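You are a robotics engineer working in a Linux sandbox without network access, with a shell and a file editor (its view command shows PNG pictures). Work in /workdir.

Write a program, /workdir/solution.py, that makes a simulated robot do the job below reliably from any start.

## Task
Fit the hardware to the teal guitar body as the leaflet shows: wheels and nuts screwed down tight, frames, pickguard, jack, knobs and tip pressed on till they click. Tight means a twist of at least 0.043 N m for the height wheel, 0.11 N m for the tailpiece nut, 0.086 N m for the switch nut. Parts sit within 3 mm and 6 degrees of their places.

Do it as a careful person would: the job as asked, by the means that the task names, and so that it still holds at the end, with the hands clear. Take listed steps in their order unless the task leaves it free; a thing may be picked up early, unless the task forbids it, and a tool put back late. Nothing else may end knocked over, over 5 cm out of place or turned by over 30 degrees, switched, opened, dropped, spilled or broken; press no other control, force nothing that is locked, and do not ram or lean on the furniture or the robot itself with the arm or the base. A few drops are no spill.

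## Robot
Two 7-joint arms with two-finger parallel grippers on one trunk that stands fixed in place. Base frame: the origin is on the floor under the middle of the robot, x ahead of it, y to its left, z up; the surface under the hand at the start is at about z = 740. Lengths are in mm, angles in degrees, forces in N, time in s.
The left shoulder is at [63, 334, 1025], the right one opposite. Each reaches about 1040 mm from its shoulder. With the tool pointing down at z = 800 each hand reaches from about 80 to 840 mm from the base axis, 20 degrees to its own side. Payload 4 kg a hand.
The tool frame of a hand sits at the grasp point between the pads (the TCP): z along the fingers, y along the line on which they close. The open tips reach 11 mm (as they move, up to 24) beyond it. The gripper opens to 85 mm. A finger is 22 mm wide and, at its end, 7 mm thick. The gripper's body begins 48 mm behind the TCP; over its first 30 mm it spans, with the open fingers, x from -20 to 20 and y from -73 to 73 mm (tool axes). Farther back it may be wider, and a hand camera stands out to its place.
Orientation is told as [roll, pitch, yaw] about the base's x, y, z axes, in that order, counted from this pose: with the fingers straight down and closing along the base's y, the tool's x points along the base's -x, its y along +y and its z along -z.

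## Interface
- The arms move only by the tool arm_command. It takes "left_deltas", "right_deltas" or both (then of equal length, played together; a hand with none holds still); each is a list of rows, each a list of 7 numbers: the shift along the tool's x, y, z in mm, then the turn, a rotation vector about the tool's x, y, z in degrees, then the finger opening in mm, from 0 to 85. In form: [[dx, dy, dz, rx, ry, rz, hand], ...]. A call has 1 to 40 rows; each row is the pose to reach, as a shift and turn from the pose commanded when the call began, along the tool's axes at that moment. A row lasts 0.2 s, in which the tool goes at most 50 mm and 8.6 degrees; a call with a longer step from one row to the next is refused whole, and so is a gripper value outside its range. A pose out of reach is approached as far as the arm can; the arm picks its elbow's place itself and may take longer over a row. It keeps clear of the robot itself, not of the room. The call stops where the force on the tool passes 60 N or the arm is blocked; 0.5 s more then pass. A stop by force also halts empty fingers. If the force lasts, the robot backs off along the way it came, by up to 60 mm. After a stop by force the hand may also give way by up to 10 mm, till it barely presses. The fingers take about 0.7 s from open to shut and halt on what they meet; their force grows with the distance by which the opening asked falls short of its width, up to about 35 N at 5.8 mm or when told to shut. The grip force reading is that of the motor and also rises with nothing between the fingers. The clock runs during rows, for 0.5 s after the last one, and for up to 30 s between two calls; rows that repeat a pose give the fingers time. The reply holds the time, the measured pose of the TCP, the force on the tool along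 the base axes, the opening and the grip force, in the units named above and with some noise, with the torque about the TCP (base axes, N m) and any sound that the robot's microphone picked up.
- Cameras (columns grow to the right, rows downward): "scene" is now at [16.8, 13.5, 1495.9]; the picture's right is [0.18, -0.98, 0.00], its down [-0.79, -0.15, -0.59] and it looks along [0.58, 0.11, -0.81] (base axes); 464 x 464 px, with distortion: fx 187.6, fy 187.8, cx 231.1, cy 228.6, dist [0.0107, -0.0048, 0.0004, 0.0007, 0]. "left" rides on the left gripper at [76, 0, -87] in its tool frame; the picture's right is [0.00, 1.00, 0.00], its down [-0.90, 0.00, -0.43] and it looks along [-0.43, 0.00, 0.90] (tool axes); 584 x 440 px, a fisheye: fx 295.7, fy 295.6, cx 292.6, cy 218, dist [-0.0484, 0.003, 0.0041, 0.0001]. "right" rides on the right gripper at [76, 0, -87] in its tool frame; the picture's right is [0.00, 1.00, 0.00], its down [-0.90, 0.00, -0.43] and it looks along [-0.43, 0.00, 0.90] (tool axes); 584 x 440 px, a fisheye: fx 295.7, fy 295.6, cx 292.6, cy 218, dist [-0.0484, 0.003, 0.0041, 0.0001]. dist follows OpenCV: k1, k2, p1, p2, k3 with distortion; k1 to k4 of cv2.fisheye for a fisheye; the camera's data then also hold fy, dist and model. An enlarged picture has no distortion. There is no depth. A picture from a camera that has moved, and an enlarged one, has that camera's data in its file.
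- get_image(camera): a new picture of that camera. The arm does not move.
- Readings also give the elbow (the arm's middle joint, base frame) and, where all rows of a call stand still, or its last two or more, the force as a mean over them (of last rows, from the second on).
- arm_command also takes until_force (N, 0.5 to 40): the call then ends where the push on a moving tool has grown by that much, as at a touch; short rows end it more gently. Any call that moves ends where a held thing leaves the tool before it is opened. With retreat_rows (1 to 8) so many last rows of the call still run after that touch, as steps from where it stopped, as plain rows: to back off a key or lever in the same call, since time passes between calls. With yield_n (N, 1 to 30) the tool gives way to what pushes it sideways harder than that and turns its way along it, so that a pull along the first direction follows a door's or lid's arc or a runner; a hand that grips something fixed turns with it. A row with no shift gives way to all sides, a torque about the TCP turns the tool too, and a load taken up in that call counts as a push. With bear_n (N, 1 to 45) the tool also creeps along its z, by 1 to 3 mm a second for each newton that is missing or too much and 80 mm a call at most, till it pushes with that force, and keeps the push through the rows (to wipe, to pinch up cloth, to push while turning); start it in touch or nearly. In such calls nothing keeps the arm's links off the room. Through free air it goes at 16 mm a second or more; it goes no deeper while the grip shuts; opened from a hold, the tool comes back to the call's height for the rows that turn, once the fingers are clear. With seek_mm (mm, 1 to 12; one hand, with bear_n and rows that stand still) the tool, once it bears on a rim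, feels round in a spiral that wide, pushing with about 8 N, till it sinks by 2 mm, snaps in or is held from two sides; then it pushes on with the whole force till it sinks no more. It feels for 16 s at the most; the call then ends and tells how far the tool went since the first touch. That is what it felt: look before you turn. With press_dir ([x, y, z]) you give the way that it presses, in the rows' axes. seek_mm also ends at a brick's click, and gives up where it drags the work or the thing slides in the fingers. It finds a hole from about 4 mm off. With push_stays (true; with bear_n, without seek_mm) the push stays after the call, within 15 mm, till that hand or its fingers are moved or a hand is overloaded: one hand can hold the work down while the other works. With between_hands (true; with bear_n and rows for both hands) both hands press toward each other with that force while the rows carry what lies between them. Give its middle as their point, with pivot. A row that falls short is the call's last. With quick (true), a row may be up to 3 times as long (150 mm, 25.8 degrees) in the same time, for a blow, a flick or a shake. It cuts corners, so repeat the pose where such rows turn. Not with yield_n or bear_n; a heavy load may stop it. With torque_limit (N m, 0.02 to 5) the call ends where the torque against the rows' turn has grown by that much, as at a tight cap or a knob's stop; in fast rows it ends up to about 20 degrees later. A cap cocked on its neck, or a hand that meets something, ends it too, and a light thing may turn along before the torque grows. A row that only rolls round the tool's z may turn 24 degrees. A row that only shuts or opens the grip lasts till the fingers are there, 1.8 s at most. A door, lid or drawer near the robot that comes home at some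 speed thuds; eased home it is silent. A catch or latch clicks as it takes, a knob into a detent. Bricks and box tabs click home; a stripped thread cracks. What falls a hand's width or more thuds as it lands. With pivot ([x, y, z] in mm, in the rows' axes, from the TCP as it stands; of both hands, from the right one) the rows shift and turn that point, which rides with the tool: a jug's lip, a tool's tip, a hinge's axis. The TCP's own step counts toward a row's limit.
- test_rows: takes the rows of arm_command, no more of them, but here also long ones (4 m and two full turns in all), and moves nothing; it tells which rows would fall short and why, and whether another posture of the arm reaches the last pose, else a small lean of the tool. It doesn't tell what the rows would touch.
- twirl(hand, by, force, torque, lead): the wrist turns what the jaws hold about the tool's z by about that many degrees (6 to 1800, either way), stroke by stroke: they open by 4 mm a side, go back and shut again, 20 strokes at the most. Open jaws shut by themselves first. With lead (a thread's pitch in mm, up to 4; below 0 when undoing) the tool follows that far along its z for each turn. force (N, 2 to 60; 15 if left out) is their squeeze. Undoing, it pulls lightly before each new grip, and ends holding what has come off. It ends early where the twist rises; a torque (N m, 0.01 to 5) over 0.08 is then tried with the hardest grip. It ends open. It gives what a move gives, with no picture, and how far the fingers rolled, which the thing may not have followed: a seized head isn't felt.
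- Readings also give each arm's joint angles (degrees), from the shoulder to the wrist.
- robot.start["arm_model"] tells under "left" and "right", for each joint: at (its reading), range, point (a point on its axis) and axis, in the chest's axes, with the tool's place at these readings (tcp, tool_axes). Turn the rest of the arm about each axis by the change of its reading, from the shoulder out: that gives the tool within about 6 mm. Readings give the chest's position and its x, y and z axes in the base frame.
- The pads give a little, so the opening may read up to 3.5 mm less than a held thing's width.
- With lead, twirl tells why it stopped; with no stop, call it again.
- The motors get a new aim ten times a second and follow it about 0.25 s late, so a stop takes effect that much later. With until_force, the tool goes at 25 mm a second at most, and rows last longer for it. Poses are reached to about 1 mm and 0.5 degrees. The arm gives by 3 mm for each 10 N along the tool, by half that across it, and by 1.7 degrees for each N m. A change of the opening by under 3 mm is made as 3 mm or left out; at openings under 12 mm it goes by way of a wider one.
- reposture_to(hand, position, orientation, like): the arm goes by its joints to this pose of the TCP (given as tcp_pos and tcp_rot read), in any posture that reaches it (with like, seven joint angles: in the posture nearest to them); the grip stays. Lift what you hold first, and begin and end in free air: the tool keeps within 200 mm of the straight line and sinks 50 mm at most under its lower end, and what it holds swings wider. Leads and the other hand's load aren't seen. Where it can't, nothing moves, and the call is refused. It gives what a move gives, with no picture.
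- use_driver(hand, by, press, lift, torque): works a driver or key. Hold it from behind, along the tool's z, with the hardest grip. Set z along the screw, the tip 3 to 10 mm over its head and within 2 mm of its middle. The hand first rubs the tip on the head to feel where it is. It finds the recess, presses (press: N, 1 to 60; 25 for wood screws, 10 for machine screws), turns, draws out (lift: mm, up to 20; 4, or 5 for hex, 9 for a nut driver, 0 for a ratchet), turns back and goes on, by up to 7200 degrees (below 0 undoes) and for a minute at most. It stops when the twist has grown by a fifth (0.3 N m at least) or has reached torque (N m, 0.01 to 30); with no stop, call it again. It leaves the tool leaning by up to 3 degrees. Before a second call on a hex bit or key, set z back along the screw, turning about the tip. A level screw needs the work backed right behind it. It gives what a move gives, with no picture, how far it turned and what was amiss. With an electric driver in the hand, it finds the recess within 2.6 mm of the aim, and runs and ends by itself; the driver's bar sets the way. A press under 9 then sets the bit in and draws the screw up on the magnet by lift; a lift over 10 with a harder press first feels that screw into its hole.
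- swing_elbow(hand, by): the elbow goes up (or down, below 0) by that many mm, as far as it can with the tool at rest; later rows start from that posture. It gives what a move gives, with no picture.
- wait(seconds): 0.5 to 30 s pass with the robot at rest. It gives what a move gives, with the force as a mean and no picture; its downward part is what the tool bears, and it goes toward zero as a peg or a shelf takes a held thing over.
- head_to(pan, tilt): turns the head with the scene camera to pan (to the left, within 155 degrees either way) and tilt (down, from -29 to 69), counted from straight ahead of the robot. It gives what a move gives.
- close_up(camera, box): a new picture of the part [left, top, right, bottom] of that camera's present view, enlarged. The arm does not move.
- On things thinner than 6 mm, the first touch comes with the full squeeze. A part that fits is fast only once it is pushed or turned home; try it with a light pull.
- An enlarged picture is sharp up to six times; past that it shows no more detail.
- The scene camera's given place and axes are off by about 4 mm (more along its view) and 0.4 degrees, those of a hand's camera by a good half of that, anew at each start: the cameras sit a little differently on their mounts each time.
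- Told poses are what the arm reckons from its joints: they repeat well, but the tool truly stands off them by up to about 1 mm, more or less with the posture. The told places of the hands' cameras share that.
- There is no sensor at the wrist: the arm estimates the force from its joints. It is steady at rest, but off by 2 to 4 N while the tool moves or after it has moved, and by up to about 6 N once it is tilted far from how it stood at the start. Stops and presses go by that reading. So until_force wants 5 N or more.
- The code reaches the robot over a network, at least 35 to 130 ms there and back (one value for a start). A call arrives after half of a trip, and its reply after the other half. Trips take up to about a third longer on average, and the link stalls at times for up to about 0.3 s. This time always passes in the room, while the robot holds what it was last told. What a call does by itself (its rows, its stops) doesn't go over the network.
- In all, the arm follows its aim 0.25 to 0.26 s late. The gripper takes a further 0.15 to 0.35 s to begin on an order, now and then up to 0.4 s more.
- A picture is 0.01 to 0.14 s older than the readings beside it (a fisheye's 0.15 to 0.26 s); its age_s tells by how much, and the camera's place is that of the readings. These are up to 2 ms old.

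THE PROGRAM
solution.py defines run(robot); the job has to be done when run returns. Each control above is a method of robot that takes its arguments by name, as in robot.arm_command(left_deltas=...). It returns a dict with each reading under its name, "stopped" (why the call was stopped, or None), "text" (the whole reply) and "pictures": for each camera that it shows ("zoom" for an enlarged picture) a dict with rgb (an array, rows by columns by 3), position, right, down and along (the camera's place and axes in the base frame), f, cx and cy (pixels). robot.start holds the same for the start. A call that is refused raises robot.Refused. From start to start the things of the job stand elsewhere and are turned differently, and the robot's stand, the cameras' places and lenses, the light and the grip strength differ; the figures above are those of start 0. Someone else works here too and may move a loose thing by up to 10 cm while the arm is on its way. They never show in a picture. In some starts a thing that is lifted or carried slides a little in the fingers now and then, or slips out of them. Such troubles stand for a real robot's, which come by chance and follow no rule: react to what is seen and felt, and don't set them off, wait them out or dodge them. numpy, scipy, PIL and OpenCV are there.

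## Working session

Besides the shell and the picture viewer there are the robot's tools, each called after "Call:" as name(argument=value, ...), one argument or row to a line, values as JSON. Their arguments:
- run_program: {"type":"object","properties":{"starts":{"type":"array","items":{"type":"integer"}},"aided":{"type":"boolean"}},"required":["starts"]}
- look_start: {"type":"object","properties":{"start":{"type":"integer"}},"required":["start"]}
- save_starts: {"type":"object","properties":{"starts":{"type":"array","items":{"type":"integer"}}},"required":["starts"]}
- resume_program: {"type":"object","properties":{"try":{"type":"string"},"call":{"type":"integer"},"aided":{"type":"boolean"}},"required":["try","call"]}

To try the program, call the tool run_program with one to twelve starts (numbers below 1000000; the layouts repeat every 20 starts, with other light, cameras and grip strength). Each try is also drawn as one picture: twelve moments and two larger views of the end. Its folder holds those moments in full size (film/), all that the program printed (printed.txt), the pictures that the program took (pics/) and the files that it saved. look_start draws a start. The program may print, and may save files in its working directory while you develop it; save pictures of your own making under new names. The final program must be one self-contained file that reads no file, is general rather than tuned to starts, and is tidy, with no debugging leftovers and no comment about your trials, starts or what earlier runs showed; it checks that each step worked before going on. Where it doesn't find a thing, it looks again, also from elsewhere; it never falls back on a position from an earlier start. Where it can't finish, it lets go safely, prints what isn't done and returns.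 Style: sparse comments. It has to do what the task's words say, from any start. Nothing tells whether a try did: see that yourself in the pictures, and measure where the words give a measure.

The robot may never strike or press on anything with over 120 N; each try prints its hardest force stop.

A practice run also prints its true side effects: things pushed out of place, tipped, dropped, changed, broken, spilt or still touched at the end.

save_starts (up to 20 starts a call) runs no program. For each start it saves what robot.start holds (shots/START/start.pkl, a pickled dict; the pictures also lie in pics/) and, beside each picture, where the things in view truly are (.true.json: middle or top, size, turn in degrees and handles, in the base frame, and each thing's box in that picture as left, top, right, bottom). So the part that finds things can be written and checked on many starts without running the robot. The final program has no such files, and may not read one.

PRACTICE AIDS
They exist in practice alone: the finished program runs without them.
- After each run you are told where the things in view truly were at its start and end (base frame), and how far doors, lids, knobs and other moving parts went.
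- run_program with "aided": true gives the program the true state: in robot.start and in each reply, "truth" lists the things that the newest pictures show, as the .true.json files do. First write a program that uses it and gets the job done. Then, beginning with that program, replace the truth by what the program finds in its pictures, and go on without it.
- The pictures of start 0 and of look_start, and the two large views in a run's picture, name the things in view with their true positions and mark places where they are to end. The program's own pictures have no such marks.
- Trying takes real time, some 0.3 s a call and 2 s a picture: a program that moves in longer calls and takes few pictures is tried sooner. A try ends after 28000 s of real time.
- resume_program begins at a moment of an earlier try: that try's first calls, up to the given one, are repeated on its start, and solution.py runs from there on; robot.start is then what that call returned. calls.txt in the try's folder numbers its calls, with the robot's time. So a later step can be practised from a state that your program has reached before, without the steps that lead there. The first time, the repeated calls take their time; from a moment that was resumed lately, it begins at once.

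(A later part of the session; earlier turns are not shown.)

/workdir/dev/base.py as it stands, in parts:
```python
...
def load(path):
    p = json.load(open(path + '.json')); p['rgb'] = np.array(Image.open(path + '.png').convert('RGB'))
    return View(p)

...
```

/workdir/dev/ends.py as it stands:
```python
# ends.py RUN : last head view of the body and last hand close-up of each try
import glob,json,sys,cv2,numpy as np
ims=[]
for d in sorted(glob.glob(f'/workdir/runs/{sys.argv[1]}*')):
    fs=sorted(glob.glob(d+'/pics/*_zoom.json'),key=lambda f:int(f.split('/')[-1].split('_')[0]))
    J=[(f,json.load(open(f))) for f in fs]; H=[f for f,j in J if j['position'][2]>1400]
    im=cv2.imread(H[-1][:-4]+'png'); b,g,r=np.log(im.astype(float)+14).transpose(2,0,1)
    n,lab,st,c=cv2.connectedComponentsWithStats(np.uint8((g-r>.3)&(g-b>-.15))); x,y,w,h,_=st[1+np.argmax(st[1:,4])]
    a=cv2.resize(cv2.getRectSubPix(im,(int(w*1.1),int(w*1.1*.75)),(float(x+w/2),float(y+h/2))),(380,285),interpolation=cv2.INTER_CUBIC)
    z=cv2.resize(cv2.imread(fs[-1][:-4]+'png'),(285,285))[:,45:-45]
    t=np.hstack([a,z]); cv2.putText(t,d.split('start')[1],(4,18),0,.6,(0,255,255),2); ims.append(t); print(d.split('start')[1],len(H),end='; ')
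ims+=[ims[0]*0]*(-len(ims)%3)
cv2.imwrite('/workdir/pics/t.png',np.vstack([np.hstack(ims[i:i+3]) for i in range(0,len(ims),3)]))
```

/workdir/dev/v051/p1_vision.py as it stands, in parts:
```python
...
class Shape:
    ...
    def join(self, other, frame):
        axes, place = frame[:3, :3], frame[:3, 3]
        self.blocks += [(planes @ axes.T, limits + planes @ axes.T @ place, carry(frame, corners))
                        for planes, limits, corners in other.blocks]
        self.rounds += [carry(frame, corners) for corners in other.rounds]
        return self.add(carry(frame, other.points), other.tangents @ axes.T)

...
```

```bash
cd /workdir && cat > dev/miss.py <<'E'
# miss.py RUN_start... : list head glances & the zooms before/after to find missed grips
import glob,json,sys,numpy as np
for r in sys.argv[1:]:
    d='/workdir/runs/'+r
    fs=sorted(glob.glob(d+'/pics/*.json'),key=lambda f:int(f.split('/')[-1].split('_')[0]))
    out=[]
    for f in fs:
        j=json.load(open(f)); n=f.split('/')[-1][:-5]
        if 'position' not in j: continue
        if j['position'][2]>1400:
            if 'zoom' in n: out.append('\n H'+n.split('_')[0])
        else: out.append(n.split('_')[0]+n.split('_')[1][0])
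    print(r,' '.join(out))
E
python3 dev/miss.py 051_start1012 051_start1014 051_start1021
```

```text
051_start1012 000l 000r 
 H009 
 H011 
 H013 017z 018z 024z 025z 029r 032r 036r 037z 038z 039z 040z 041z 042z 043z 045z 046z 047z 048z 049z 050z 051z 052z 056r 057z 058z 059z 060z 061z 063z 064z 065z 069r 070z 071z 072z 076r 077z 078z 079z 080z 081z 082z 083z 089l 090z 091z 092z 093z 094z 095z 096z 097z 098z 099z 100z 104l 105z 106z 
 H110 115z 123z 127z 134z 
 H138 141z 150z 153z 187z 
 H191 194z 202z 205z 238z 
 H241 244z 251z 255z 261z 
 H264 267z 274z 277z 328z 
 H332 335z 
 H345 348l 351l 352z 355z 362z 366z 414z 
 H418 421z 428z 431z 437z 
 H440 444z 451z 454z 460z 
 H463 466z 473z 476z 486z 
 H489 492z 499z 502z 512z 
 H515 518z 525z 528z 538z 
 H541 544z 
 H552 555l 559r 560z 565z 573z 576z 589z 
 H592 595z 603z 606z 612z 
 H616 619z 626z 629z 639z 
 H642 645z 652z 655z 665z 
 H668 671z 678z 681z 700z 
 H703 706z 713z 716z 726z 
 H729 732z 739z 742z 748z 
 H751 754z 761z 764z 807z 
 H811 814z 821z 824z 834z
051_start1014 000l 000r 
 H012 
 H014 
 H016 020z 021z 027z 028z 032r 036r 040r 041z 042z 043z 044z 045z 046z 047z 048z 049z 050z 051z 053z 054z 055z 056z 060r 061z 062z 063z 064z 065z 066z 067z 068z 072r 073z 074z 075z 076z 080r 081z 082z 083z 084z 085z 086z 087z 088z 094l 095z 096z 097z 098z 099z 100z 101z 102z 103z 104z 105z 107z 108z 109z 112l 113z 114z 116z 117z 
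 H121 125z 133z 137z 144z 
 H148 151z 159z 163z 209z 
 H212 215z 223z 226z 258z 
 H262 266z 273z 277z 283z 
 H286 289z 296z 299z 338z 
 H343 346z 353z 356z 394z 
 H398 401z 409z 412z 418z 
 H423 426z 433z 436z 442z 
 H445 448z 455z 458z 475z 
 H478 482z 489z 492z 502z 
 H505 509z 516z 519z 529z 
 H532 535z 
 H543 546r 549r 550z 554z 561z 564z 575z 
 H578 581z 589z 592z 598z 
 H602 605z 612z 615z 625z 
 H628 631z 638z 641z 660z 
 H663 666z 673z 676z 695z 
 H698 701z 708z 711z 724z 
 H727 730z 737z 740z 746z 
 H749 752z 759z 762z 805z 
 H809 812z 819z 822z 832z
051_start1021 000l 000r 
 H012 
 H014 
 H016 020z 021z 027z 028z 034l 037l 043r 044z 045z 046z 047z 048z 049z 050z 052z 053z 054z 055z 056z 057z 061r 062z 063z 064z 065z 066z 067z 068z 074l 075z 076z 080l 081z 082z 083z 084z 085z 086z 090l 091z 092z 093z 094z 095z 096z 097z 098z 099z 100z 101z 102z 103z 104z 105z 109l 110z 111z 112z 113z 
 H117 120z 129z 132z 140z 
 H143 146z 154z 158z 204z 
 H207 210z 218z 221z 254z 
 H257 260z 267z 271z 277z 
 H280 283z 290z 293z 332z 
 H337 340z 
 H348 351l 354l 355z 358z 365z 368z 406z 
 H410 413z 420z 423z 429z 
 H432 435z 442z 445z 451z 
 H454 457z 464z 467z 484z 
 H487 490z 497z 500z 510z 
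 H513 516z 523z 526z 539z 
 H542 545z 558z 565z 568z 579z 
 H582 585z 593z 596z 602z 
 H606 609z 616z 619z 629z 
 H632 635z 642z 645z 655z 
 H658 661z 668z 671z 681z 
 H684 687z 694z 697z 710z 
 H713 716z 723z 726z 732z 
 H735 738z 745z 748z 791z 
 H795 798z 805z 808z 818z
```

```bash
cd /workdir && python3 - <<'E'
import cv2,numpy as np,json
rows=[]
for s,ns in (('1012',(544,560,565,335)),('1014',(535,550,554,346)),('1021',(340,355,358,545))):
    ims=[]
    for n in ns:
        f=f'runs/051_start{s}/pics/{n:03d}_zoom'
        im=cv2.resize(cv2.imread(f+'.png'),(380,380)); j=json.load(open(f+'.json'))
        ray=np.array(j['along'])+np.array(j['right'])*(292-j['cx'])/j['f']+np.array(j['down'])*(292-j['cy'])/j['f']
        p=np.array(j['position']); q=p+ray*(748-p[2])/ray[2]
        cv2.putText(im,f'{s} {n} {q[:2].round()}',(4,18),0,.6,(0,255,255),2); ims.append(im)
    rows.append(np.hstack(ims))
cv2.imwrite('pics/miss.png',np.vstack(rows))
E
sed -n 526,540p runs/051_start1014/calls.txt | tr '\n' ';'
```

```text
526 1109.5 s get_image;527 1109.6 s close_up;528 1114.6 s arm_command;529 1115.7 s wait;530 1115.8 s close_up;531 1117.2 s arm_command;532 1119.2 s arm_command;533 1120.6 s arm_command;534 1121.8 s arm_command;535 1126.7 s arm_command;536 1128.7 s arm_command;537 1129.8 s wait;538 1130.0 s close_up;539 1131.9 s arm_command;540 1133.0 s wait;
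```

View /workdir/pics/miss.png

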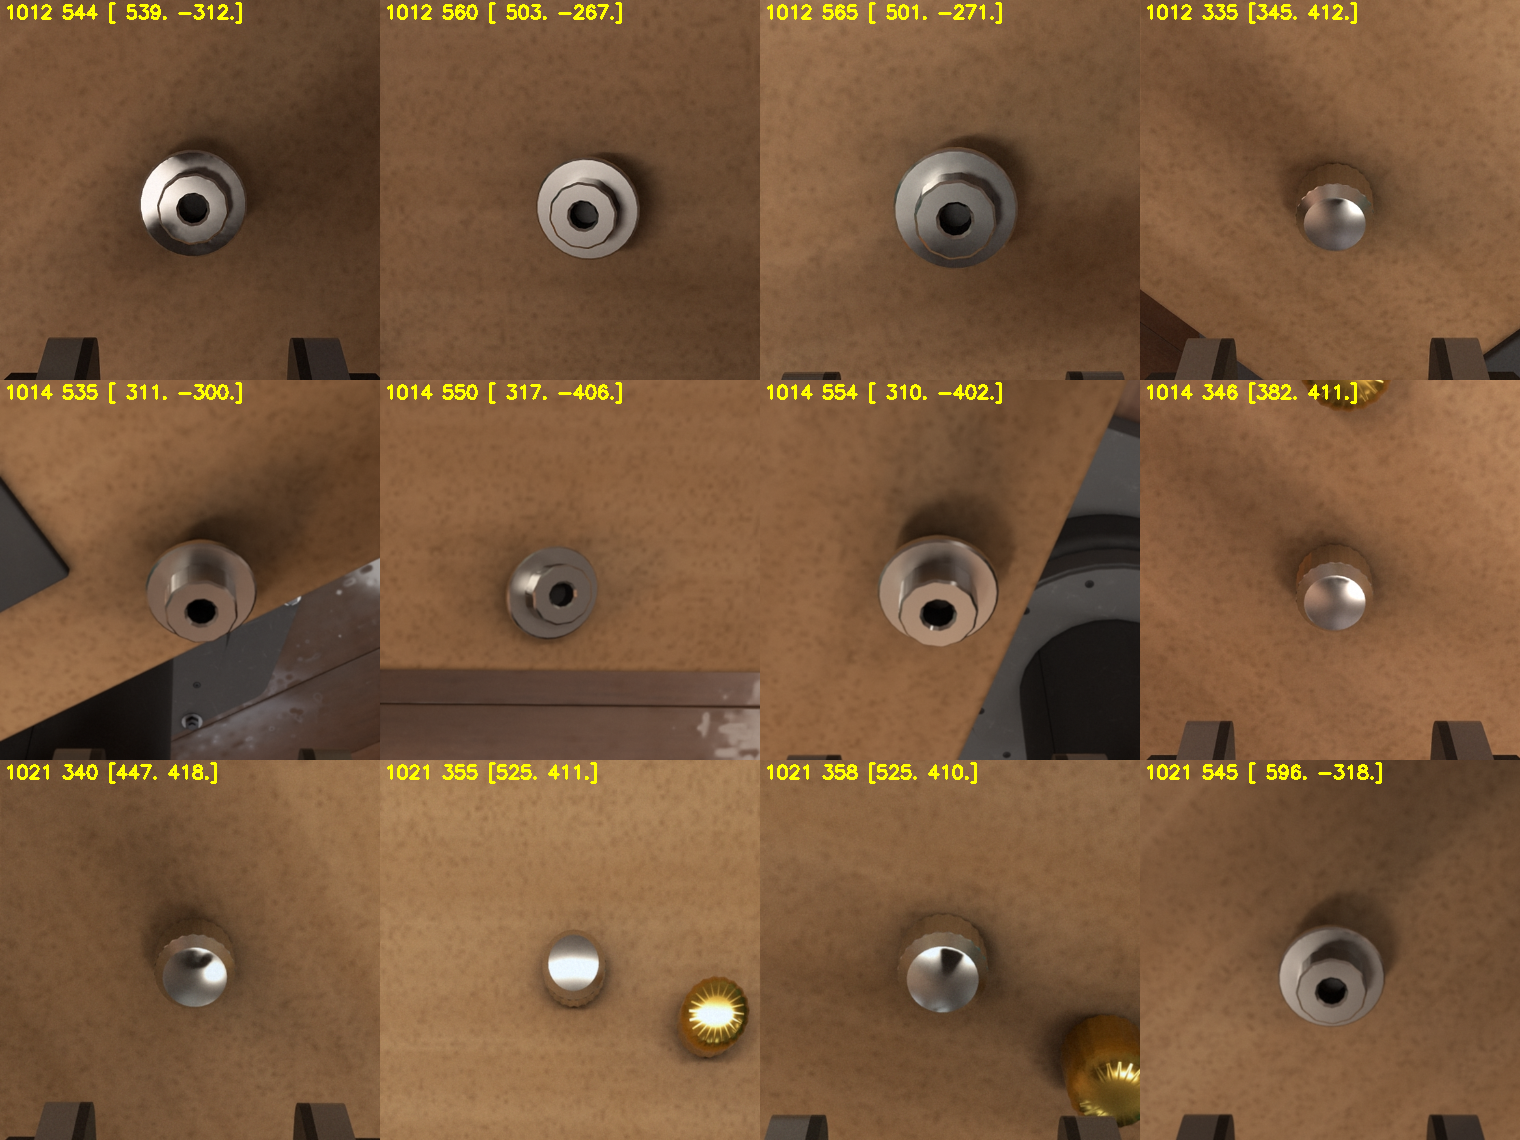

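Call:
run_program(
  starts=[1024,1025,1026,1027,1028,1029,1030,1031,1032,1033,1034,1035],
)

```text
start 1024: the program ran to its end; ended at 1877 s after 820 calls; force stops 0; side effects: none; picture: runs/052_start1024/film.png
truly, at the start (base frame, mm): cream pickup middle [534.0, -241.0, 753.0], turned -105.0 degrees; black pickup middle [352.0, -306.0, 753.0], turned -90.0 degrees; guitar bridge middle [756.0, 437.0, 747.0], turned -98.0 degrees; tailpiece middle [513.0, 571.0, 748.0], turned 143.0 degrees; control plate middle [616.0, 451.0, 753.0], turned -92.0 degrees; switch ring middle [667.0, -320.0, 753.0], turned -68.0 degrees; pickup frame middle [399.0, -214.0, 744.0], turned 123.0 degrees; pickup frame middle [821.0, -224.0, 744.0], turned -73.0 degrees; height wheel middle [717.0, 386.0, 744.0], turned -73.0 degrees; tailpiece nut middle [347.0, 629.0, 747.0], turned 163.0 degrees; height wheel middle [541.0, 425.0, 744.0], turned -157.0 degrees; tailpiece nut middle [519.0, 487.0, 747.0], turned 101.0 degrees; gold dome knob middle [395.0, 487.0, 749.0], turned 138.0 degrees; gold dome knob middle [422.0, 578.0, 749.0], turned -155.0 degrees; gold dome knob middle [458.0, 404.0, 749.0], turned 133.0 degrees; gold dome knob middle [367.0, 440.0, 749.0], turned 96.0 degrees
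truly, at the end (base frame, mm): cream pickup middle [498.0, 82.0, 788.0], turned -90.0 degrees; black pickup middle [497.0, -3.0, 788.0], turned -90.0 degrees; guitar bridge middle [498.0, 132.0, 804.0], turned -90.0 degrees; tailpiece middle [498.0, 182.0, 798.0], turned 90.0 degrees; control plate middle [395.0, 208.0, 788.0], turned 90.0 degrees; switch ring middle [586.0, -14.0, 788.0], turned -40.0 degrees; pickup frame middle [498.0, 82.0, 791.0], turned 90.0 degrees; pickup frame middle [498.0, -4.0, 791.0], turned -90.0 degrees; height wheel middle [535.0, 132.0, 793.0], turned -103.0 degrees; tailpiece nut middle [457.0, 182.0, 803.0], turned 71.0 degrees; height wheel middle [461.0, 132.0, 793.0], turned 159.0 degrees; tailpiece nut middle [539.0, 182.0, 803.0], turned 39.0 degrees; gold dome knob middle [395.0, 186.0, 799.0], turned 78.0 degrees; gold dome knob middle [395.0, 142.0, 799.0], turned 131.0 degrees; gold dome knob middle [395.0, 230.0, 799.0], turned 103.0 degrees; gold dome knob middle [395.0, 274.0, 799.0], turned -41.0 degrees
Setback: the bridge slipped from the fingers.
Setback: the bridge slipped from the fingers.
Setback: the pickup slipped from the fingers.
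Setback: the knob slipped from the fingers.
All the hardware is fitted.

start 1025: the program ran to its end; ended at 1655 s after 793 calls; force stops 0; side effects: none; picture: runs/052_start1025/film.png
truly, at the start (base frame, mm): cream pickup middle [522.0, -189.0, 753.0], turned -27.0 degrees; black pickup middle [378.0, -188.0, 753.0], turned 128.0 degrees; guitar bridge middle [399.0, 473.0, 747.0], turned 173.0 degrees; tailpiece middle [441.0, 637.0, 748.0], turned 73.0 degrees; control plate middle [577.0, 449.0, 753.0], turned -92.0 degrees; switch ring middle [675.0, -329.0, 753.0], turned -81.0 degrees; pickup frame middle [748.0, -274.0, 744.0], turned -15.0 degrees; pickup frame middle [505.0, -315.0, 744.0], turned 100.0 degrees; height wheel middle [456.0, 579.0, 744.0], turned -81.0 degrees; tailpiece nut middle [745.0, 527.0, 747.0], turned -82.0 degrees; height wheel middle [637.0, 392.0, 744.0], turned 98.0 degrees; tailpiece nut middle [455.0, 423.0, 747.0], turned 141.0 degrees; gold dome knob middle [706.0, 328.0, 749.0], turned 173.0 degrees; gold dome knob middle [507.0, 507.0, 749.0], turned 55.0 degrees; gold dome knob middle [464.0, 511.0, 749.0], turned -89.0 degrees; gold dome knob middle [351.0, 479.0, 749.0], turned 44.0 degrees
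truly, at the end (base frame, mm): cream pickup middle [498.0, 82.0, 788.0], turned -90.0 degrees; black pickup middle [498.0, -4.0, 788.0], turned 91.0 degrees; guitar bridge middle [497.0, 132.0, 804.0], turned 90.0 degrees; tailpiece middle [498.0, 182.0, 798.0], turned 90.0 degrees; control plate middle [395.0, 208.0, 788.0], turned 90.0 degrees; switch ring middle [586.0, -15.0, 788.0], turned -50.0 degrees; pickup frame middle [498.0, -4.0, 791.0], turned 90.0 degrees; pickup frame middle [498.0, 82.0, 791.0], turned 90.0 degrees; height wheel middle [461.0, 132.0, 793.0], turned -141.0 degrees; tailpiece nut middle [539.0, 182.0, 803.0], turned -169.0 degrees; height wheel middle [535.0, 132.0, 793.0], turned 67.0 degrees; tailpiece nut middle [457.0, 182.0, 803.0], turned 82.0 degrees; gold dome knob middle [395.0, 230.0, 799.0], turned 162.0 degrees; gold dome knob middle [395.0, 186.0, 799.0], turned 10.0 degrees; gold dome knob middle [395.0, 142.0, 799.0], turned -150.0 degrees; gold dome knob middle [395.0, 274.0, 799.0], turned 0.0 degrees
All the hardware is fitted.

start 1026: the program ran to its end; ended at 1601 s after 729 calls; force stops 0; side effects: none; picture: runs/052_start1026/film.png
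truly, at the start (base frame, mm): cream pickup middle [460.0, -331.0, 753.0], turned -85.0 degrees; black pickup middle [467.0, -446.0, 753.0], turned -86.0 degrees; guitar bridge middle [653.0, 434.0, 747.0], turned -150.0 degrees; tailpiece middle [556.0, 354.0, 748.0], turned 63.0 degrees; control plate middle [723.0, 296.0, 753.0], turned -90.0 degrees; switch ring middle [708.0, -491.0, 753.0], turned -111.0 degrees; pickup frame middle [636.0, -341.0, 744.0], turned -32.0 degrees; pickup frame middle [612.0, -464.0, 744.0], turned -155.0 degrees; height wheel middle [534.0, 236.0, 744.0], turned -16.0 degrees; tailpiece nut middle [429.0, 513.0, 747.0], turned -76.0 degrees; height wheel middle [788.0, 230.0, 744.0], turned -175.0 degrees; tailpiece nut middle [418.0, 362.0, 747.0], turned 172.0 degrees; gold dome knob middle [646.0, 258.0, 749.0], turned 43.0 degrees; gold dome knob middle [526.0, 438.0, 749.0], turned -3.0 degrees; gold dome knob middle [464.0, 292.0, 749.0], turned -54.0 degrees; gold dome knob middle [424.0, 408.0, 749.0], turned 15.0 degrees
truly, at the end (base frame, mm): cream pickup middle [598.0, -67.0, 788.0], turned -90.0 degrees; black pickup middle [598.0, -154.0, 788.0], turned -90.0 degrees; guitar bridge middle [598.0, -18.0, 804.0], turned 90.0 degrees; tailpiece middle [598.0, 32.0, 798.0], turned 90.0 degrees; control plate middle [495.0, 58.0, 788.0], turned 90.0 degrees; switch ring middle [686.0, -164.0, 788.0], turned -82.0 degrees; pickup frame middle [598.0, -154.0, 791.0], turned -90.0 degrees; pickup frame middle [598.0, -68.0, 791.0], turned -90.0 degrees; height wheel middle [561.0, -18.0, 793.0], turned -45.0 degrees; tailpiece nut middle [557.0, 32.0, 803.0], turned -154.0 degrees; height wheel middle [635.0,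 -18.0, 793.0], turned 155.0 degrees; gold dome knob middle [495.0, 124.0, 799.0], turned 13.0 degrees; gold dome knob middle [495.0, 36.0, 799.0], turned -47.0 degrees; gold dome knob middle [495.0, 80.0, 799.0], turned -84.0 degrees; gold dome knob middle [495.0, -8.0, 799.0], turned -45.0 degrees; switch nut middle [686.0, -165.0, 793.0], turned -93.0 degrees
All the hardware is fitted.

start 1027: the program ran to its end; ended at 1702 s after 797 calls; force stops 0; side effects: none; picture: runs/052_start1027/film.png
truly, at the start (base frame, mm): cream pickup middle [543.0, -270.0, 753.0], turned -90.0 degrees; black pickup middle [418.0, -351.0, 753.0], turned -173.0 degrees; guitar bridge middle [637.0, 395.0, 747.0], turned -57.0 degrees; tailpiece middle [647.0, 493.0, 748.0], turned -16.0 degrees; control plate middle [748.0, 386.0, 753.0], turned -102.0 degrees; switch ring middle [718.0, -422.0, 753.0], turned -76.0 degrees; pickup frame middle [849.0, -385.0, 744.0], turned 12.0 degrees; pickup frame middle [573.0, -404.0, 744.0], turned 94.0 degrees; height wheel middle [436.0, 310.0, 744.0], turned 50.0 degrees; tailpiece nut middle [506.0, 466.0, 747.0], turned 33.0 degrees; height wheel middle [511.0, 510.0, 744.0], turned -153.0 degrees; tailpiece nut middle [573.0, 503.0, 747.0], turned -166.0 degrees; gold dome knob middle [479.0, 381.0, 749.0], turned -29.0 degrees; gold dome knob middle [403.0, 258.0, 749.0], turned 60.0 degrees; gold dome knob middle [662.0, 295.0, 749.0], turned -88.0 degrees; gold dome knob middle [557.0, 315.0, 749.0], turned -134.0 degrees
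truly, at the end (base frame, mm): cream pickup middle [598.0, -18.0, 788.0], turned -90.0 degrees; black pickup middle [598.0, -104.0, 788.0], turned 90.0 degrees; guitar bridge middle [598.0, 32.0, 804.0], turned -89.0 degrees; tailpiece middle [598.0, 82.0, 798.0], turned -90.0 degrees; control plate middle [495.0, 108.0, 788.0], turned 90.0 degrees; switch ring middle [686.0, -114.0, 788.0], turned -48.0 degrees; pickup frame middle [598.0, -104.0, 791.0], turned 90.0 degrees; pickup frame middle [598.0, -18.0, 791.0], turned 90.0 degrees; tailpiece nut middle [557.0, 82.0, 803.0], turned -26.0 degrees; tailpiece nut middle [639.0, 82.0, 803.0], turned 119.0 degrees; gold dome knob middle [495.0, 42.0, 799.0], turned -74.0 degrees; gold dome knob middle [495.0, 174.0, 799.0], turned 43.0 degrees; gold dome knob middle [495.0, 130.0, 799.0], turned -118.0 degrees; gold dome knob middle [495.0, 86.0, 799.0], turned -164.0 degrees; switch nut middle [686.0, -115.0, 793.0], turned -42.0 degrees; switch tip middle [686.0, -115.0, 810.0], turned 76.0 degrees
Setback: the pickup slipped from the fingers.
All the hardware is fitted.

start 1028: the program ran to its end; ended at 1650 s after 740 calls; force stops 0; side effects: none; picture: runs/052_start1028/film.png
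truly, at the start (base frame, mm): cream pickup middle [465.0, -269.0, 753.0], turned -175.0 degrees; black pickup middle [399.0, -387.0, 753.0], turned -114.0 degrees; guitar bridge middle [686.0, 512.0, 747.0], turned -126.0 degrees; tailpiece middle [506.0, 328.0, 748.0], turned 0.0 degrees; control plate middle [778.0, 292.0, 753.0], turned -94.0 degrees; switch ring middle [742.0, -410.0, 753.0], turned -65.0 degrees; pickup frame middle [553.0, -289.0, 744.0], turned -92.0 degrees; pickup frame middle [516.0, -388.0, 744.0], turned -87.0 degrees; height wheel middle [580.0, 359.0, 744.0], turned -113.0 degrees; tailpiece nut middle [498.0, 500.0, 747.0], turned -36.0 degrees; height wheel middle [409.0, 576.0, 744.0], turned -171.0 degrees; tailpiece nut middle [430.0, 400.0, 747.0], turned -179.0 degrees; gold dome knob middle [480.0, 428.0, 749.0], turned -90.0 degrees; gold dome knob middle [445.0, 315.0, 749.0], turned 175.0 degrees; gold dome knob middle [597.0, 404.0, 749.0], turned -109.0 degrees; gold dome knob middle [374.0, 282.0, 749.0], turned -149.0 degrees
truly, at the end (base frame, mm): cream pickup middle [548.0, -18.0, 788.0], turned -90.0 degrees; black pickup middle [548.0, -104.0, 788.0], turned -90.0 degrees; guitar bridge middle [548.0, 33.0, 804.0], turned -90.0 degrees; tailpiece middle [549.0, 82.0, 798.0], turned -91.0 degrees; control plate middle [445.0, 108.0, 788.0], turned 90.0 degrees; switch ring middle [636.0, -115.0, 788.0], turned -27.0 degrees; pickup frame middle [548.0, -104.0, 791.0], turned -90.0 degrees; pickup frame middle [548.0, -18.0, 791.0], turned -91.0 degrees; height wheel middle [585.0, 32.0, 793.0], turned -159.0 degrees; tailpiece nut middle [507.0, 82.0, 803.0], turned -113.0 degrees; height wheel middle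 [511.0, 32.0, 793.0], turned 114.0 degrees; tailpiece nut middle [589.0, 82.0, 803.0], turned 103.0 degrees; gold dome knob middle [445.0, 42.0, 799.0], turned -150.0 degrees; gold dome knob middle [445.0, 86.0, 799.0], turned 147.0 degrees; gold dome knob middle [445.0, 130.0, 799.0], turned -154.0 degrees; gold dome knob middle [445.0, 174.0, 799.0], turned -165.0 degrees
All the hardware is fitted.

start 1029: the program ran to its end; ended at 1698 s after 752 calls; force stops 0; side effects: none; picture: runs/052_start1029/film.png
truly, at the start (base frame, mm): cream pickup middle [415.0, -266.0, 753.0], turned -179.0 degrees; black pickup middle [344.0, -254.0, 753.0], turned -176.0 degrees; guitar bridge middle [480.0, 604.0, 747.0], turned -7.0 degrees; tailpiece middle [357.0, 528.0, 748.0], turned -85.0 degrees; control plate middle [621.0, 502.0, 753.0], turned -60.0 degrees; switch ring middle [712.0, -207.0, 753.0], turned -109.0 degrees; pickup frame middle [490.0, -162.0, 744.0], turned -87.0 degrees; pickup frame middle [521.0, -246.0, 744.0], turned -60.0 degrees; height wheel middle [535.0, 591.0, 744.0], turned 116.0 degrees; tailpiece nut middle [486.0, 531.0, 747.0], turned -169.0 degrees; height wheel middle [363.0, 476.0, 744.0], turned -100.0 degrees; tailpiece nut middle [354.0, 438.0, 747.0], turned 107.0 degrees; gold dome knob middle [710.0, 544.0, 749.0], turned -86.0 degrees; gold dome knob middle [528.0, 407.0, 749.0], turned 31.0 degrees; gold dome knob middle [445.0, 454.0, 749.0], turned -117.0 degrees; gold dome knob middle [401.0, 428.0, 749.0], turned -146.0 degrees
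truly, at the end (base frame, mm): cream pickup middle [497.0, 82.0, 788.0], turned -90.0 degrees; black pickup middle [498.0, -3.0, 788.0], turned -90.0 degrees; guitar bridge middle [498.0, 132.0, 804.0], turned -90.0 degrees; tailpiece middle [498.0, 182.0, 798.0], turned -90.0 degrees; control plate middle [395.0, 208.0, 788.0], turned -90.0 degrees; switch ring middle [586.0, -14.0, 788.0], turned -106.0 degrees; pickup frame middle [498.0, -4.0, 791.0], turned -90.0 degrees; pickup frame middle [498.0, 82.0, 791.0], turned -89.0 degrees; height wheel middle [461.0, 132.0, 793.0], turned 61.0 degrees; tailpiece nut middle [457.0, 182.0, 803.0], turned 129.0 degrees; height wheel middle [535.0, 132.0, 793.0], turned -146.0 degrees; gold dome knob middle [395.0, 230.0, 799.0], turned -132.0 degrees; gold dome knob middle [395.0, 186.0, 799.0], turned -14.0 degrees; gold dome knob middle [395.0, 142.0, 799.0], turned -177.0 degrees; gold dome knob middle [395.0, 274.0, 799.0], turned -178.0 degrees; switch nut middle [586.0, -15.0, 793.0], turned 16.0 degrees
Setback: the fingers did not close on the height wheel.
All the hardware is fitted.

start 1030: the program ran to its end; ended at 1608 s after 747 calls; force stops 0; side effects: none; picture: runs/052_start1030/film.png
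truly, at the start (base frame, mm): cream pickup middle [378.0, -263.0, 753.0], turned 29.0 degrees; black pickup middle [478.0, -282.0, 753.0], turned -120.0 degrees; guitar bridge middle [417.0, 509.0, 747.0], turned 1.0 degrees; tailpiece middle [521.0, 359.0, 748.0], turned -148.0 degrees; control plate middle [675.0, 369.0, 753.0], turned -89.0 degrees; switch ring middle [590.0, -443.0, 753.0], turned -90.0 degrees; pickup frame middle [505.0, -388.0, 744.0], turned 73.0 degrees; pickup frame middle [577.0, -283.0, 744.0], turned -21.0 degrees; height wheel middle [597.0, 316.0, 744.0], turned -52.0 degrees; tailpiece nut middle [726.0, 336.0, 747.0], turned 48.0 degrees; height wheel middle [467.0, 472.0, 744.0], turned -108.0 degrees; tailpiece nut middle [538.0, 491.0, 747.0], turned -71.0 degrees; gold dome knob middle [442.0, 361.0, 749.0], turned -105.0 degrees; gold dome knob middle [620.0, 510.0, 749.0], turned 62.0 degrees; gold dome knob middle [439.0, 318.0, 749.0], turned 8.0 degrees; gold dome knob middle [619.0, 370.0, 749.0], turned 116.0 degrees
truly, at the end (base frame, mm): cream pickup middle [548.0, -18.0, 788.0], turned 90.0 degrees; black pickup middle [548.0, -104.0, 788.0], turned -90.0 degrees; guitar bridge middle [548.0, 32.0, 804.0], turned -90.0 degrees; tailpiece middle [549.0, 83.0, 798.0], turned -90.0 degrees; control plate middle [445.0, 108.0, 788.0], turned 90.0 degrees; switch ring middle [636.0, -115.0, 788.0], turned -61.0 degrees; pickup frame middle [548.0, -18.0, 791.0], turned 90.0 degrees; pickup frame middle [548.0, -104.0, 791.0], turned -90.0 degrees; tailpiece nut middle [589.0, 82.0, 803.0], turned -1.0 degrees; tailpiece nut middle [507.0, 82.0, 803.0], turned -148.0 degrees; gold dome knob middle [445.0, 42.0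, 799.0], turned -150.0 degrees; gold dome knob middle [445.0, 86.0, 799.0], turned 2.0 degrees; gold dome knob middle [445.0, 130.0, 799.0], turned -24.0 degrees; gold dome knob middle [445.0, 174.0, 799.0], turned 86.0 degrees; switch nut middle [636.0, -115.0, 793.0], turned 147.0 degrees; switch tip middle [636.0, -115.0, 810.0], turned -149.0 degrees
Setback: the fingers did not close on the switch tip.
All the hardware is fitted.

start 1031: the program ran to its end; ended at 1687 s after 765 calls; force stops 0; side effects: none; picture: runs/052_start1031/film.png
truly, at the start (base frame, mm): cream pickup middle [519.0, -201.0, 753.0], turned 170.0 degrees; black pickup middle [429.0, -209.0, 753.0], turned 35.0 degrees; guitar bridge middle [505.0, 492.0, 747.0], turned -159.0 degrees; tailpiece middle [513.0, 610.0, 748.0], turned -44.0 degrees; control plate middle [734.0, 473.0, 753.0], turned -89.0 degrees; switch ring middle [710.0, -326.0, 753.0], turned -100.0 degrees; pickup frame middle [830.0, -246.0, 744.0], turned 102.0 degrees; pickup frame middle [615.0, -309.0, 744.0], turned -113.0 degrees; height wheel middle [596.0, 494.0, 744.0], turned -168.0 degrees; tailpiece nut middle [811.0, 321.0, 747.0], turned -148.0 degrees; height wheel middle [645.0, 420.0, 744.0], turned -154.0 degrees; tailpiece nut middle [617.0, 364.0, 747.0], turned 160.0 degrees; gold dome knob middle [786.0, 437.0, 749.0], turned 42.0 degrees; gold dome knob middle [558.0, 439.0, 749.0], turned -106.0 degrees; gold dome knob middle [406.0, 582.0, 749.0], turned 10.0 degrees; gold dome knob middle [635.0, 619.0, 749.0], turned -30.0 degrees
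truly, at the end (base frame, mm): cream pickup middle [598.0, 82.0, 788.0], turned 90.0 degrees; black pickup middle [598.0, -3.0, 788.0], turned 90.0 degrees; guitar bridge middle [599.0, 133.0, 804.0], turned 90.0 degrees; tailpiece middle [599.0, 182.0, 798.0], turned -90.0 degrees; control plate middle [495.0, 207.0, 788.0], turned -90.0 degrees; switch ring middle [686.0, -14.0, 788.0], turned -57.0 degrees; pickup frame middle [598.0, -4.0, 791.0], turned 90.0 degrees; pickup frame middle [598.0, 82.0, 791.0], turned -90.0 degrees; height wheel middle [561.0, 132.0, 793.0], turned 148.0 degrees; tailpiece nut middle [639.0, 182.0, 803.0], turned 163.0 degrees; height wheel middle [635.0, 132.0, 793.0], turned 177.0 degrees; tailpiece nut middle [557.0, 182.0, 803.0], turned 82.0 degrees; gold dome knob middle [495.0, 274.0, 799.0], turned -3.0 degrees; gold dome knob middle [495.0, 230.0, 799.0], turned -136.0 degrees; gold dome knob middle [495.0, 142.0, 799.0], turned -50.0 degrees; gold dome knob middle [495.0, 186.0, 799.0], turned -74.0 degrees
All the hardware is fitted.

start 1032: the program ran to its end; ended at 1669 s after 764 calls; force stops 0; side effects: none; picture: runs/052_start1032/film.png
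truly, at the start (base frame, mm): cream pickup middle [330.0, -315.0, 753.0], turned -153.0 degrees; black pickup middle [526.0, -194.0, 753.0], turned 118.0 degrees; guitar bridge middle [549.0, 412.0, 747.0], turned 13.0 degrees; tailpiece middle [439.0, 479.0, 748.0], turned 80.0 degrees; control plate middle [617.0, 499.0, 753.0], turned -89.0 degrees; switch ring middle [613.0, -342.0, 753.0], turned -121.0 degrees; pickup frame middle [785.0, -227.0, 744.0], turned 31.0 degrees; pickup frame middle [457.0, -291.0, 744.0], turned 0.0 degrees; height wheel middle [398.0, 381.0, 744.0], turned -70.0 degrees; tailpiece nut middle [344.0, 408.0, 747.0], turned 123.0 degrees; height wheel middle [348.0, 608.0, 744.0], turned -79.0 degrees; tailpiece nut middle [309.0, 657.0, 747.0], turned 164.0 degrees; gold dome knob middle [527.0, 534.0, 749.0], turned 77.0 degrees; gold dome knob middle [411.0, 556.0, 749.0], turned -33.0 degrees; gold dome knob middle [680.0, 555.0, 749.0], turned -88.0 degrees; gold dome knob middle [445.0, 407.0, 749.0], turned -131.0 degrees
truly, at the end (base frame, mm): cream pickup middle [499.0, 83.0, 788.0], turned -89.0 degrees; black pickup middle [498.0, -4.0, 788.0], turned 90.0 degrees; guitar bridge middle [498.0, 132.0, 804.0], turned -89.0 degrees; tailpiece middle [498.0, 182.0, 798.0], turned 90.0 degrees; control plate middle [395.0, 208.0, 788.0], turned 90.0 degrees; switch ring middle [587.0, -14.0, 788.0], turned -72.0 degrees; pickup frame middle [498.0, -4.0, 791.0], turned 89.0 degrees; pickup frame middle [498.0, 82.0, 791.0], turned 91.0 degrees; height wheel middle [535.0, 132.0, 793.0], turned -100.0 degrees; tailpiece nut middle [539.0, 182.0, 803.0], turned 64.0 degrees; height wheel middle [461.0, 132.0, 793.0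], turned -136.0 degrees; tailpiece nut middle [457.0, 182.0, 803.0], turned 75.0 degrees; gold dome knob middle [395.0, 186.0, 799.0], turned 16.0 degrees; gold dome knob middle [395.0, 142.0, 799.0], turned -110.0 degrees; gold dome knob middle [395.0, 274.0, 799.0], turned -119.0 degrees; gold dome knob middle [395.0, 230.0, 799.0], turned -161.0 degrees
Setback: the fingers did not close on the height wheel.
All the hardware is fitted.

start 1033: the program ran to its end; ended at 1590 s after 734 calls; force stops 0; side effects: none; picture: runs/052_start1033/film.png
truly, at the start (base frame, mm): cream pickup middle [399.0, -398.0, 753.0], turned -82.0 degrees; black pickup middle [379.0, -267.0, 753.0], turned -172.0 degrees; guitar bridge middle [545.0, 562.0, 747.0], turned -160.0 degrees; tailpiece middle [547.0, 366.0, 748.0], turned -146.0 degrees; control plate middle [659.0, 457.0, 753.0], turned -77.0 degrees; switch ring middle [654.0, -373.0, 753.0], turned -117.0 degrees; pickup frame middle [593.0, -226.0, 744.0], turned -96.0 degrees; pickup frame middle [475.0, -300.0, 744.0], turned 102.0 degrees; height wheel middle [727.0, 358.0, 744.0], turned 72.0 degrees; tailpiece nut middle [395.0, 618.0, 747.0], turned -79.0 degrees; height wheel middle [837.0, 446.0, 744.0], turned 173.0 degrees; tailpiece nut middle [478.0, 339.0, 747.0], turned -20.0 degrees; gold dome knob middle [493.0, 582.0, 749.0], turned -42.0 degrees; gold dome knob middle [536.0, 468.0, 749.0], turned -156.0 degrees; gold dome knob middle [363.0, 187.0, 749.0], turned 11.0 degrees; gold dome knob middle [415.0, 509.0, 749.0], turned 53.0 degrees
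truly, at the end (base frame, mm): cream pickup middle [548.0, 32.0, 788.0], turned -90.0 degrees; black pickup middle [548.0, -54.0, 788.0], turned -90.0 degrees; guitar bridge middle [547.0, 82.0, 804.0], turned 90.0 degrees; tailpiece middle [548.0, 132.0, 798.0], turned -90.0 degrees; control plate middle [445.0, 157.0, 788.0], turned 90.0 degrees; switch ring middle [636.0, -65.0, 788.0], turned -90.0 degrees; pickup frame middle [548.0, -54.0, 791.0], turned -90.0 degrees; pickup frame middle [548.0, 32.0, 791.0], turned 90.0 degrees; height wheel middle [511.0, 82.0, 793.0], turned 27.0 degrees; tailpiece nut middle [507.0, 132.0, 803.0], turned -172.0 degrees; height wheel middle [585.0, 82.0, 793.0], turned 147.0 degrees; tailpiece nut middle [589.0, 132.0, 803.0], turned -70.0 degrees; gold dome knob middle [445.0, 136.0, 799.0], turned -103.0 degrees; gold dome knob middle [445.0, 180.0, 799.0], turned 160.0 degrees; gold dome knob middle [445.0, 224.0, 799.0], turned 11.0 degrees; gold dome knob middle [445.0, 92.0, 799.0], turned -7.0 degrees
All the hardware is fitted.

start 1034: the program ran to its end; ended at 1596 s after 729 calls; force stops 0; side effects: none; picture: runs/052_start1034/film.png
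truly, at the start (base frame, mm): cream pickup middle [375.0, -354.0, 753.0], turned -83.0 degrees; black pickup middle [373.0, -428.0, 753.0], turned 171.0 degrees; guitar bridge middle [370.0, 338.0, 747.0], turned -124.0 degrees; tailpiece middle [507.0, 405.0, 748.0], turned -88.0 degrees; control plate middle [640.0, 310.0, 753.0], turned -79.0 degrees; switch ring middle [596.0, -484.0, 753.0], turned -81.0 degrees; pickup frame middle [476.0, -338.0, 744.0], turned -80.0 degrees; pickup frame middle [510.0, -437.0, 744.0], turned -78.0 degrees; height wheel middle [368.0, 247.0, 744.0], turned 37.0 degrees; tailpiece nut middle [725.0, 235.0, 747.0], turned -86.0 degrees; height wheel middle [465.0, 237.0, 744.0], turned 156.0 degrees; tailpiece nut middle [378.0, 410.0, 747.0], turned 74.0 degrees; gold dome knob middle [464.0, 454.0, 749.0], turned 108.0 degrees; gold dome knob middle [314.0, 59.0, 749.0], turned -84.0 degrees; gold dome knob middle [418.0, 447.0, 749.0], turned -69.0 degrees; gold dome knob middle [568.0, 353.0, 749.0], turned -171.0 degrees
truly, at the end (base frame, mm): cream pickup middle [499.0, -68.0, 788.0], turned 90.0 degrees; black pickup middle [498.0, -153.0, 788.0], turned -89.0 degrees; guitar bridge middle [498.0, -18.0, 804.0], turned -90.0 degrees; tailpiece middle [499.0, 32.0, 798.0], turned -90.0 degrees; control plate middle [395.0, 58.0, 788.0], turned 90.0 degrees; switch ring middle [586.0, -165.0, 788.0], turned -34.0 degrees; pickup frame middle [498.0, -154.0, 791.0], turned -90.0 degrees; pickup frame middle [498.0, -68.0, 791.0], turned -90.0 degrees; height wheel middle [535.0, -18.0, 793.0], turned 6.0 degrees; tailpiece nut middle [457.0, 32.0, 803.0], turned -135.0 degrees; height wheel middle [461.0, -18.0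, 793.0], turned 128.0 degrees; tailpiece nut middle [539.0, 32.0, 803.0], turned 11.0 degrees; gold dome knob middle [395.0, 36.0, 799.0], turned 56.0 degrees; gold dome knob middle [395.0, 80.0, 799.0], turned -84.0 degrees; gold dome knob middle [395.0, -8.0, 799.0], turned -144.0 degrees; gold dome knob middle [395.0, 124.0, 799.0], turned 159.0 degrees
Setback: the knob slipped from the fingers.
All the hardware is fitted.

start 1035: the program ran to its end; ended at 1641 s after 756 calls; force stops 0; side effects: none; picture: runs/052_start1035/film.png
truly, at the start (base frame, mm): cream pickup middle [438.0, -481.0, 753.0], turned -125.0 degrees; black pickup middle [447.0, -352.0, 753.0], turned -70.0 degrees; guitar bridge middle [373.0, 251.0, 747.0], turned -26.0 degrees; tailpiece middle [484.0, 316.0, 748.0], turned 163.0 degrees; control plate middle [697.0, 327.0, 753.0], turned -85.0 degrees; switch ring middle [689.0, -494.0, 753.0], turned -104.0 degrees; pickup frame middle [556.0, -418.0, 744.0], turned -87.0 degrees; pickup frame middle [841.0, -321.0, 744.0], turned 6.0 degrees; height wheel middle [543.0, 501.0, 744.0], turned 136.0 degrees; tailpiece nut middle [397.0, 388.0, 747.0], turned 82.0 degrees; height wheel middle [564.0, 246.0, 744.0], turned -138.0 degrees; tailpiece nut middle [583.0, 295.0, 747.0], turned -7.0 degrees; gold dome knob middle [362.0, 143.0, 749.0], turned 128.0 degrees; gold dome knob middle [490.0, 231.0, 749.0], turned -129.0 degrees; gold dome knob middle [493.0, 402.0, 749.0], turned -174.0 degrees; gold dome knob middle [421.0, 326.0, 749.0], turned -67.0 degrees
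truly, at the end (base frame, mm): cream pickup middle [548.0, -67.0, 788.0], turned -89.0 degrees; black pickup middle [548.0, -153.0, 788.0], turned -90.0 degrees; guitar bridge middle [549.0, -17.0, 804.0], turned -90.0 degrees; tailpiece middle [548.0, 33.0, 798.0], turned 90.0 degrees; control plate middle [445.0, 58.0, 788.0], turned 90.0 degrees; switch ring middle [637.0, -164.0, 788.0], turned -61.0 degrees; pickup frame middle [548.0, -67.0, 791.0], turned -90.0 degrees; pickup frame middle [548.0, -153.0, 791.0], turned -89.0 degrees; height wheel middle [511.0, -17.0, 793.0], turned 79.0 degrees; tailpiece nut middle [589.0, 33.0, 803.0], turned 24.0 degrees; height wheel middle [585.0, -17.0, 793.0], turned -168.0 degrees; tailpiece nut middle [507.0, 33.0, 803.0], turned -51.0 degrees; gold dome knob middle [445.0, 124.0, 799.0], turned 133.0 degrees; gold dome knob middle [445.0, 80.0, 799.0], turned -159.0 degrees; gold dome knob middle [445.0, -8.0, 799.0], turned 126.0 degrees; gold dome knob middle [445.0, 36.0, 799.0], turned -111.0 degrees
Setback: the fingers did not close on the height wheel.
All the hardware is fitted.
```

```bash
cd /workdir && python3 dev/ends.py 052; echo; cat runs/05[12]_*/printed.txt | sort | uniq -c | sort -rn; echo slips $(cat runs/05[12]_*/printed.txt | grep -c slipped) in $(grep -l slipped runs/05[12]_*/printed.txt | wc -l); echo missed $(cat runs/05[12]_*/printed.txt | grep -c "did not close"); cmp solution.py runs/052_start1024/solution.py && cmp solution.py runs/051_start1012/solution.py && echo same
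```

```text
1024 26; 1025 23; 1026 23; 1027 24; 1028 23; 1029 23; 1030 24; 1031 23; 1032 23; 1033 23; 1034 22; 1035 23; 
     24 All the hardware is fitted.
      5 Setback: the knob slipped from the fingers.
      3 Setback: the tailpiece nut slipped from the fingers.
      3 Setback: the pickup slipped from the fingers.
      3 Setback: the fingers did not close on the height wheel.
      2 Setback: the tailpiece nut was not where it had been seen.
      2 Setback: the fingers did not close on the tailpiece nut.
      2 Setback: the fingers did not close on the jack.
      2 Setback: the bridge slipped from the fingers.
      1 Setback: the pickguard slipped from the fingers.
      1 Setback: the knob was not where it had been seen.
      1 Setback: the fingers did not close on the switch tip.
      1 Setback: the control plate slipped from the fingers.
slips 15 in 9
missed 8
same
```

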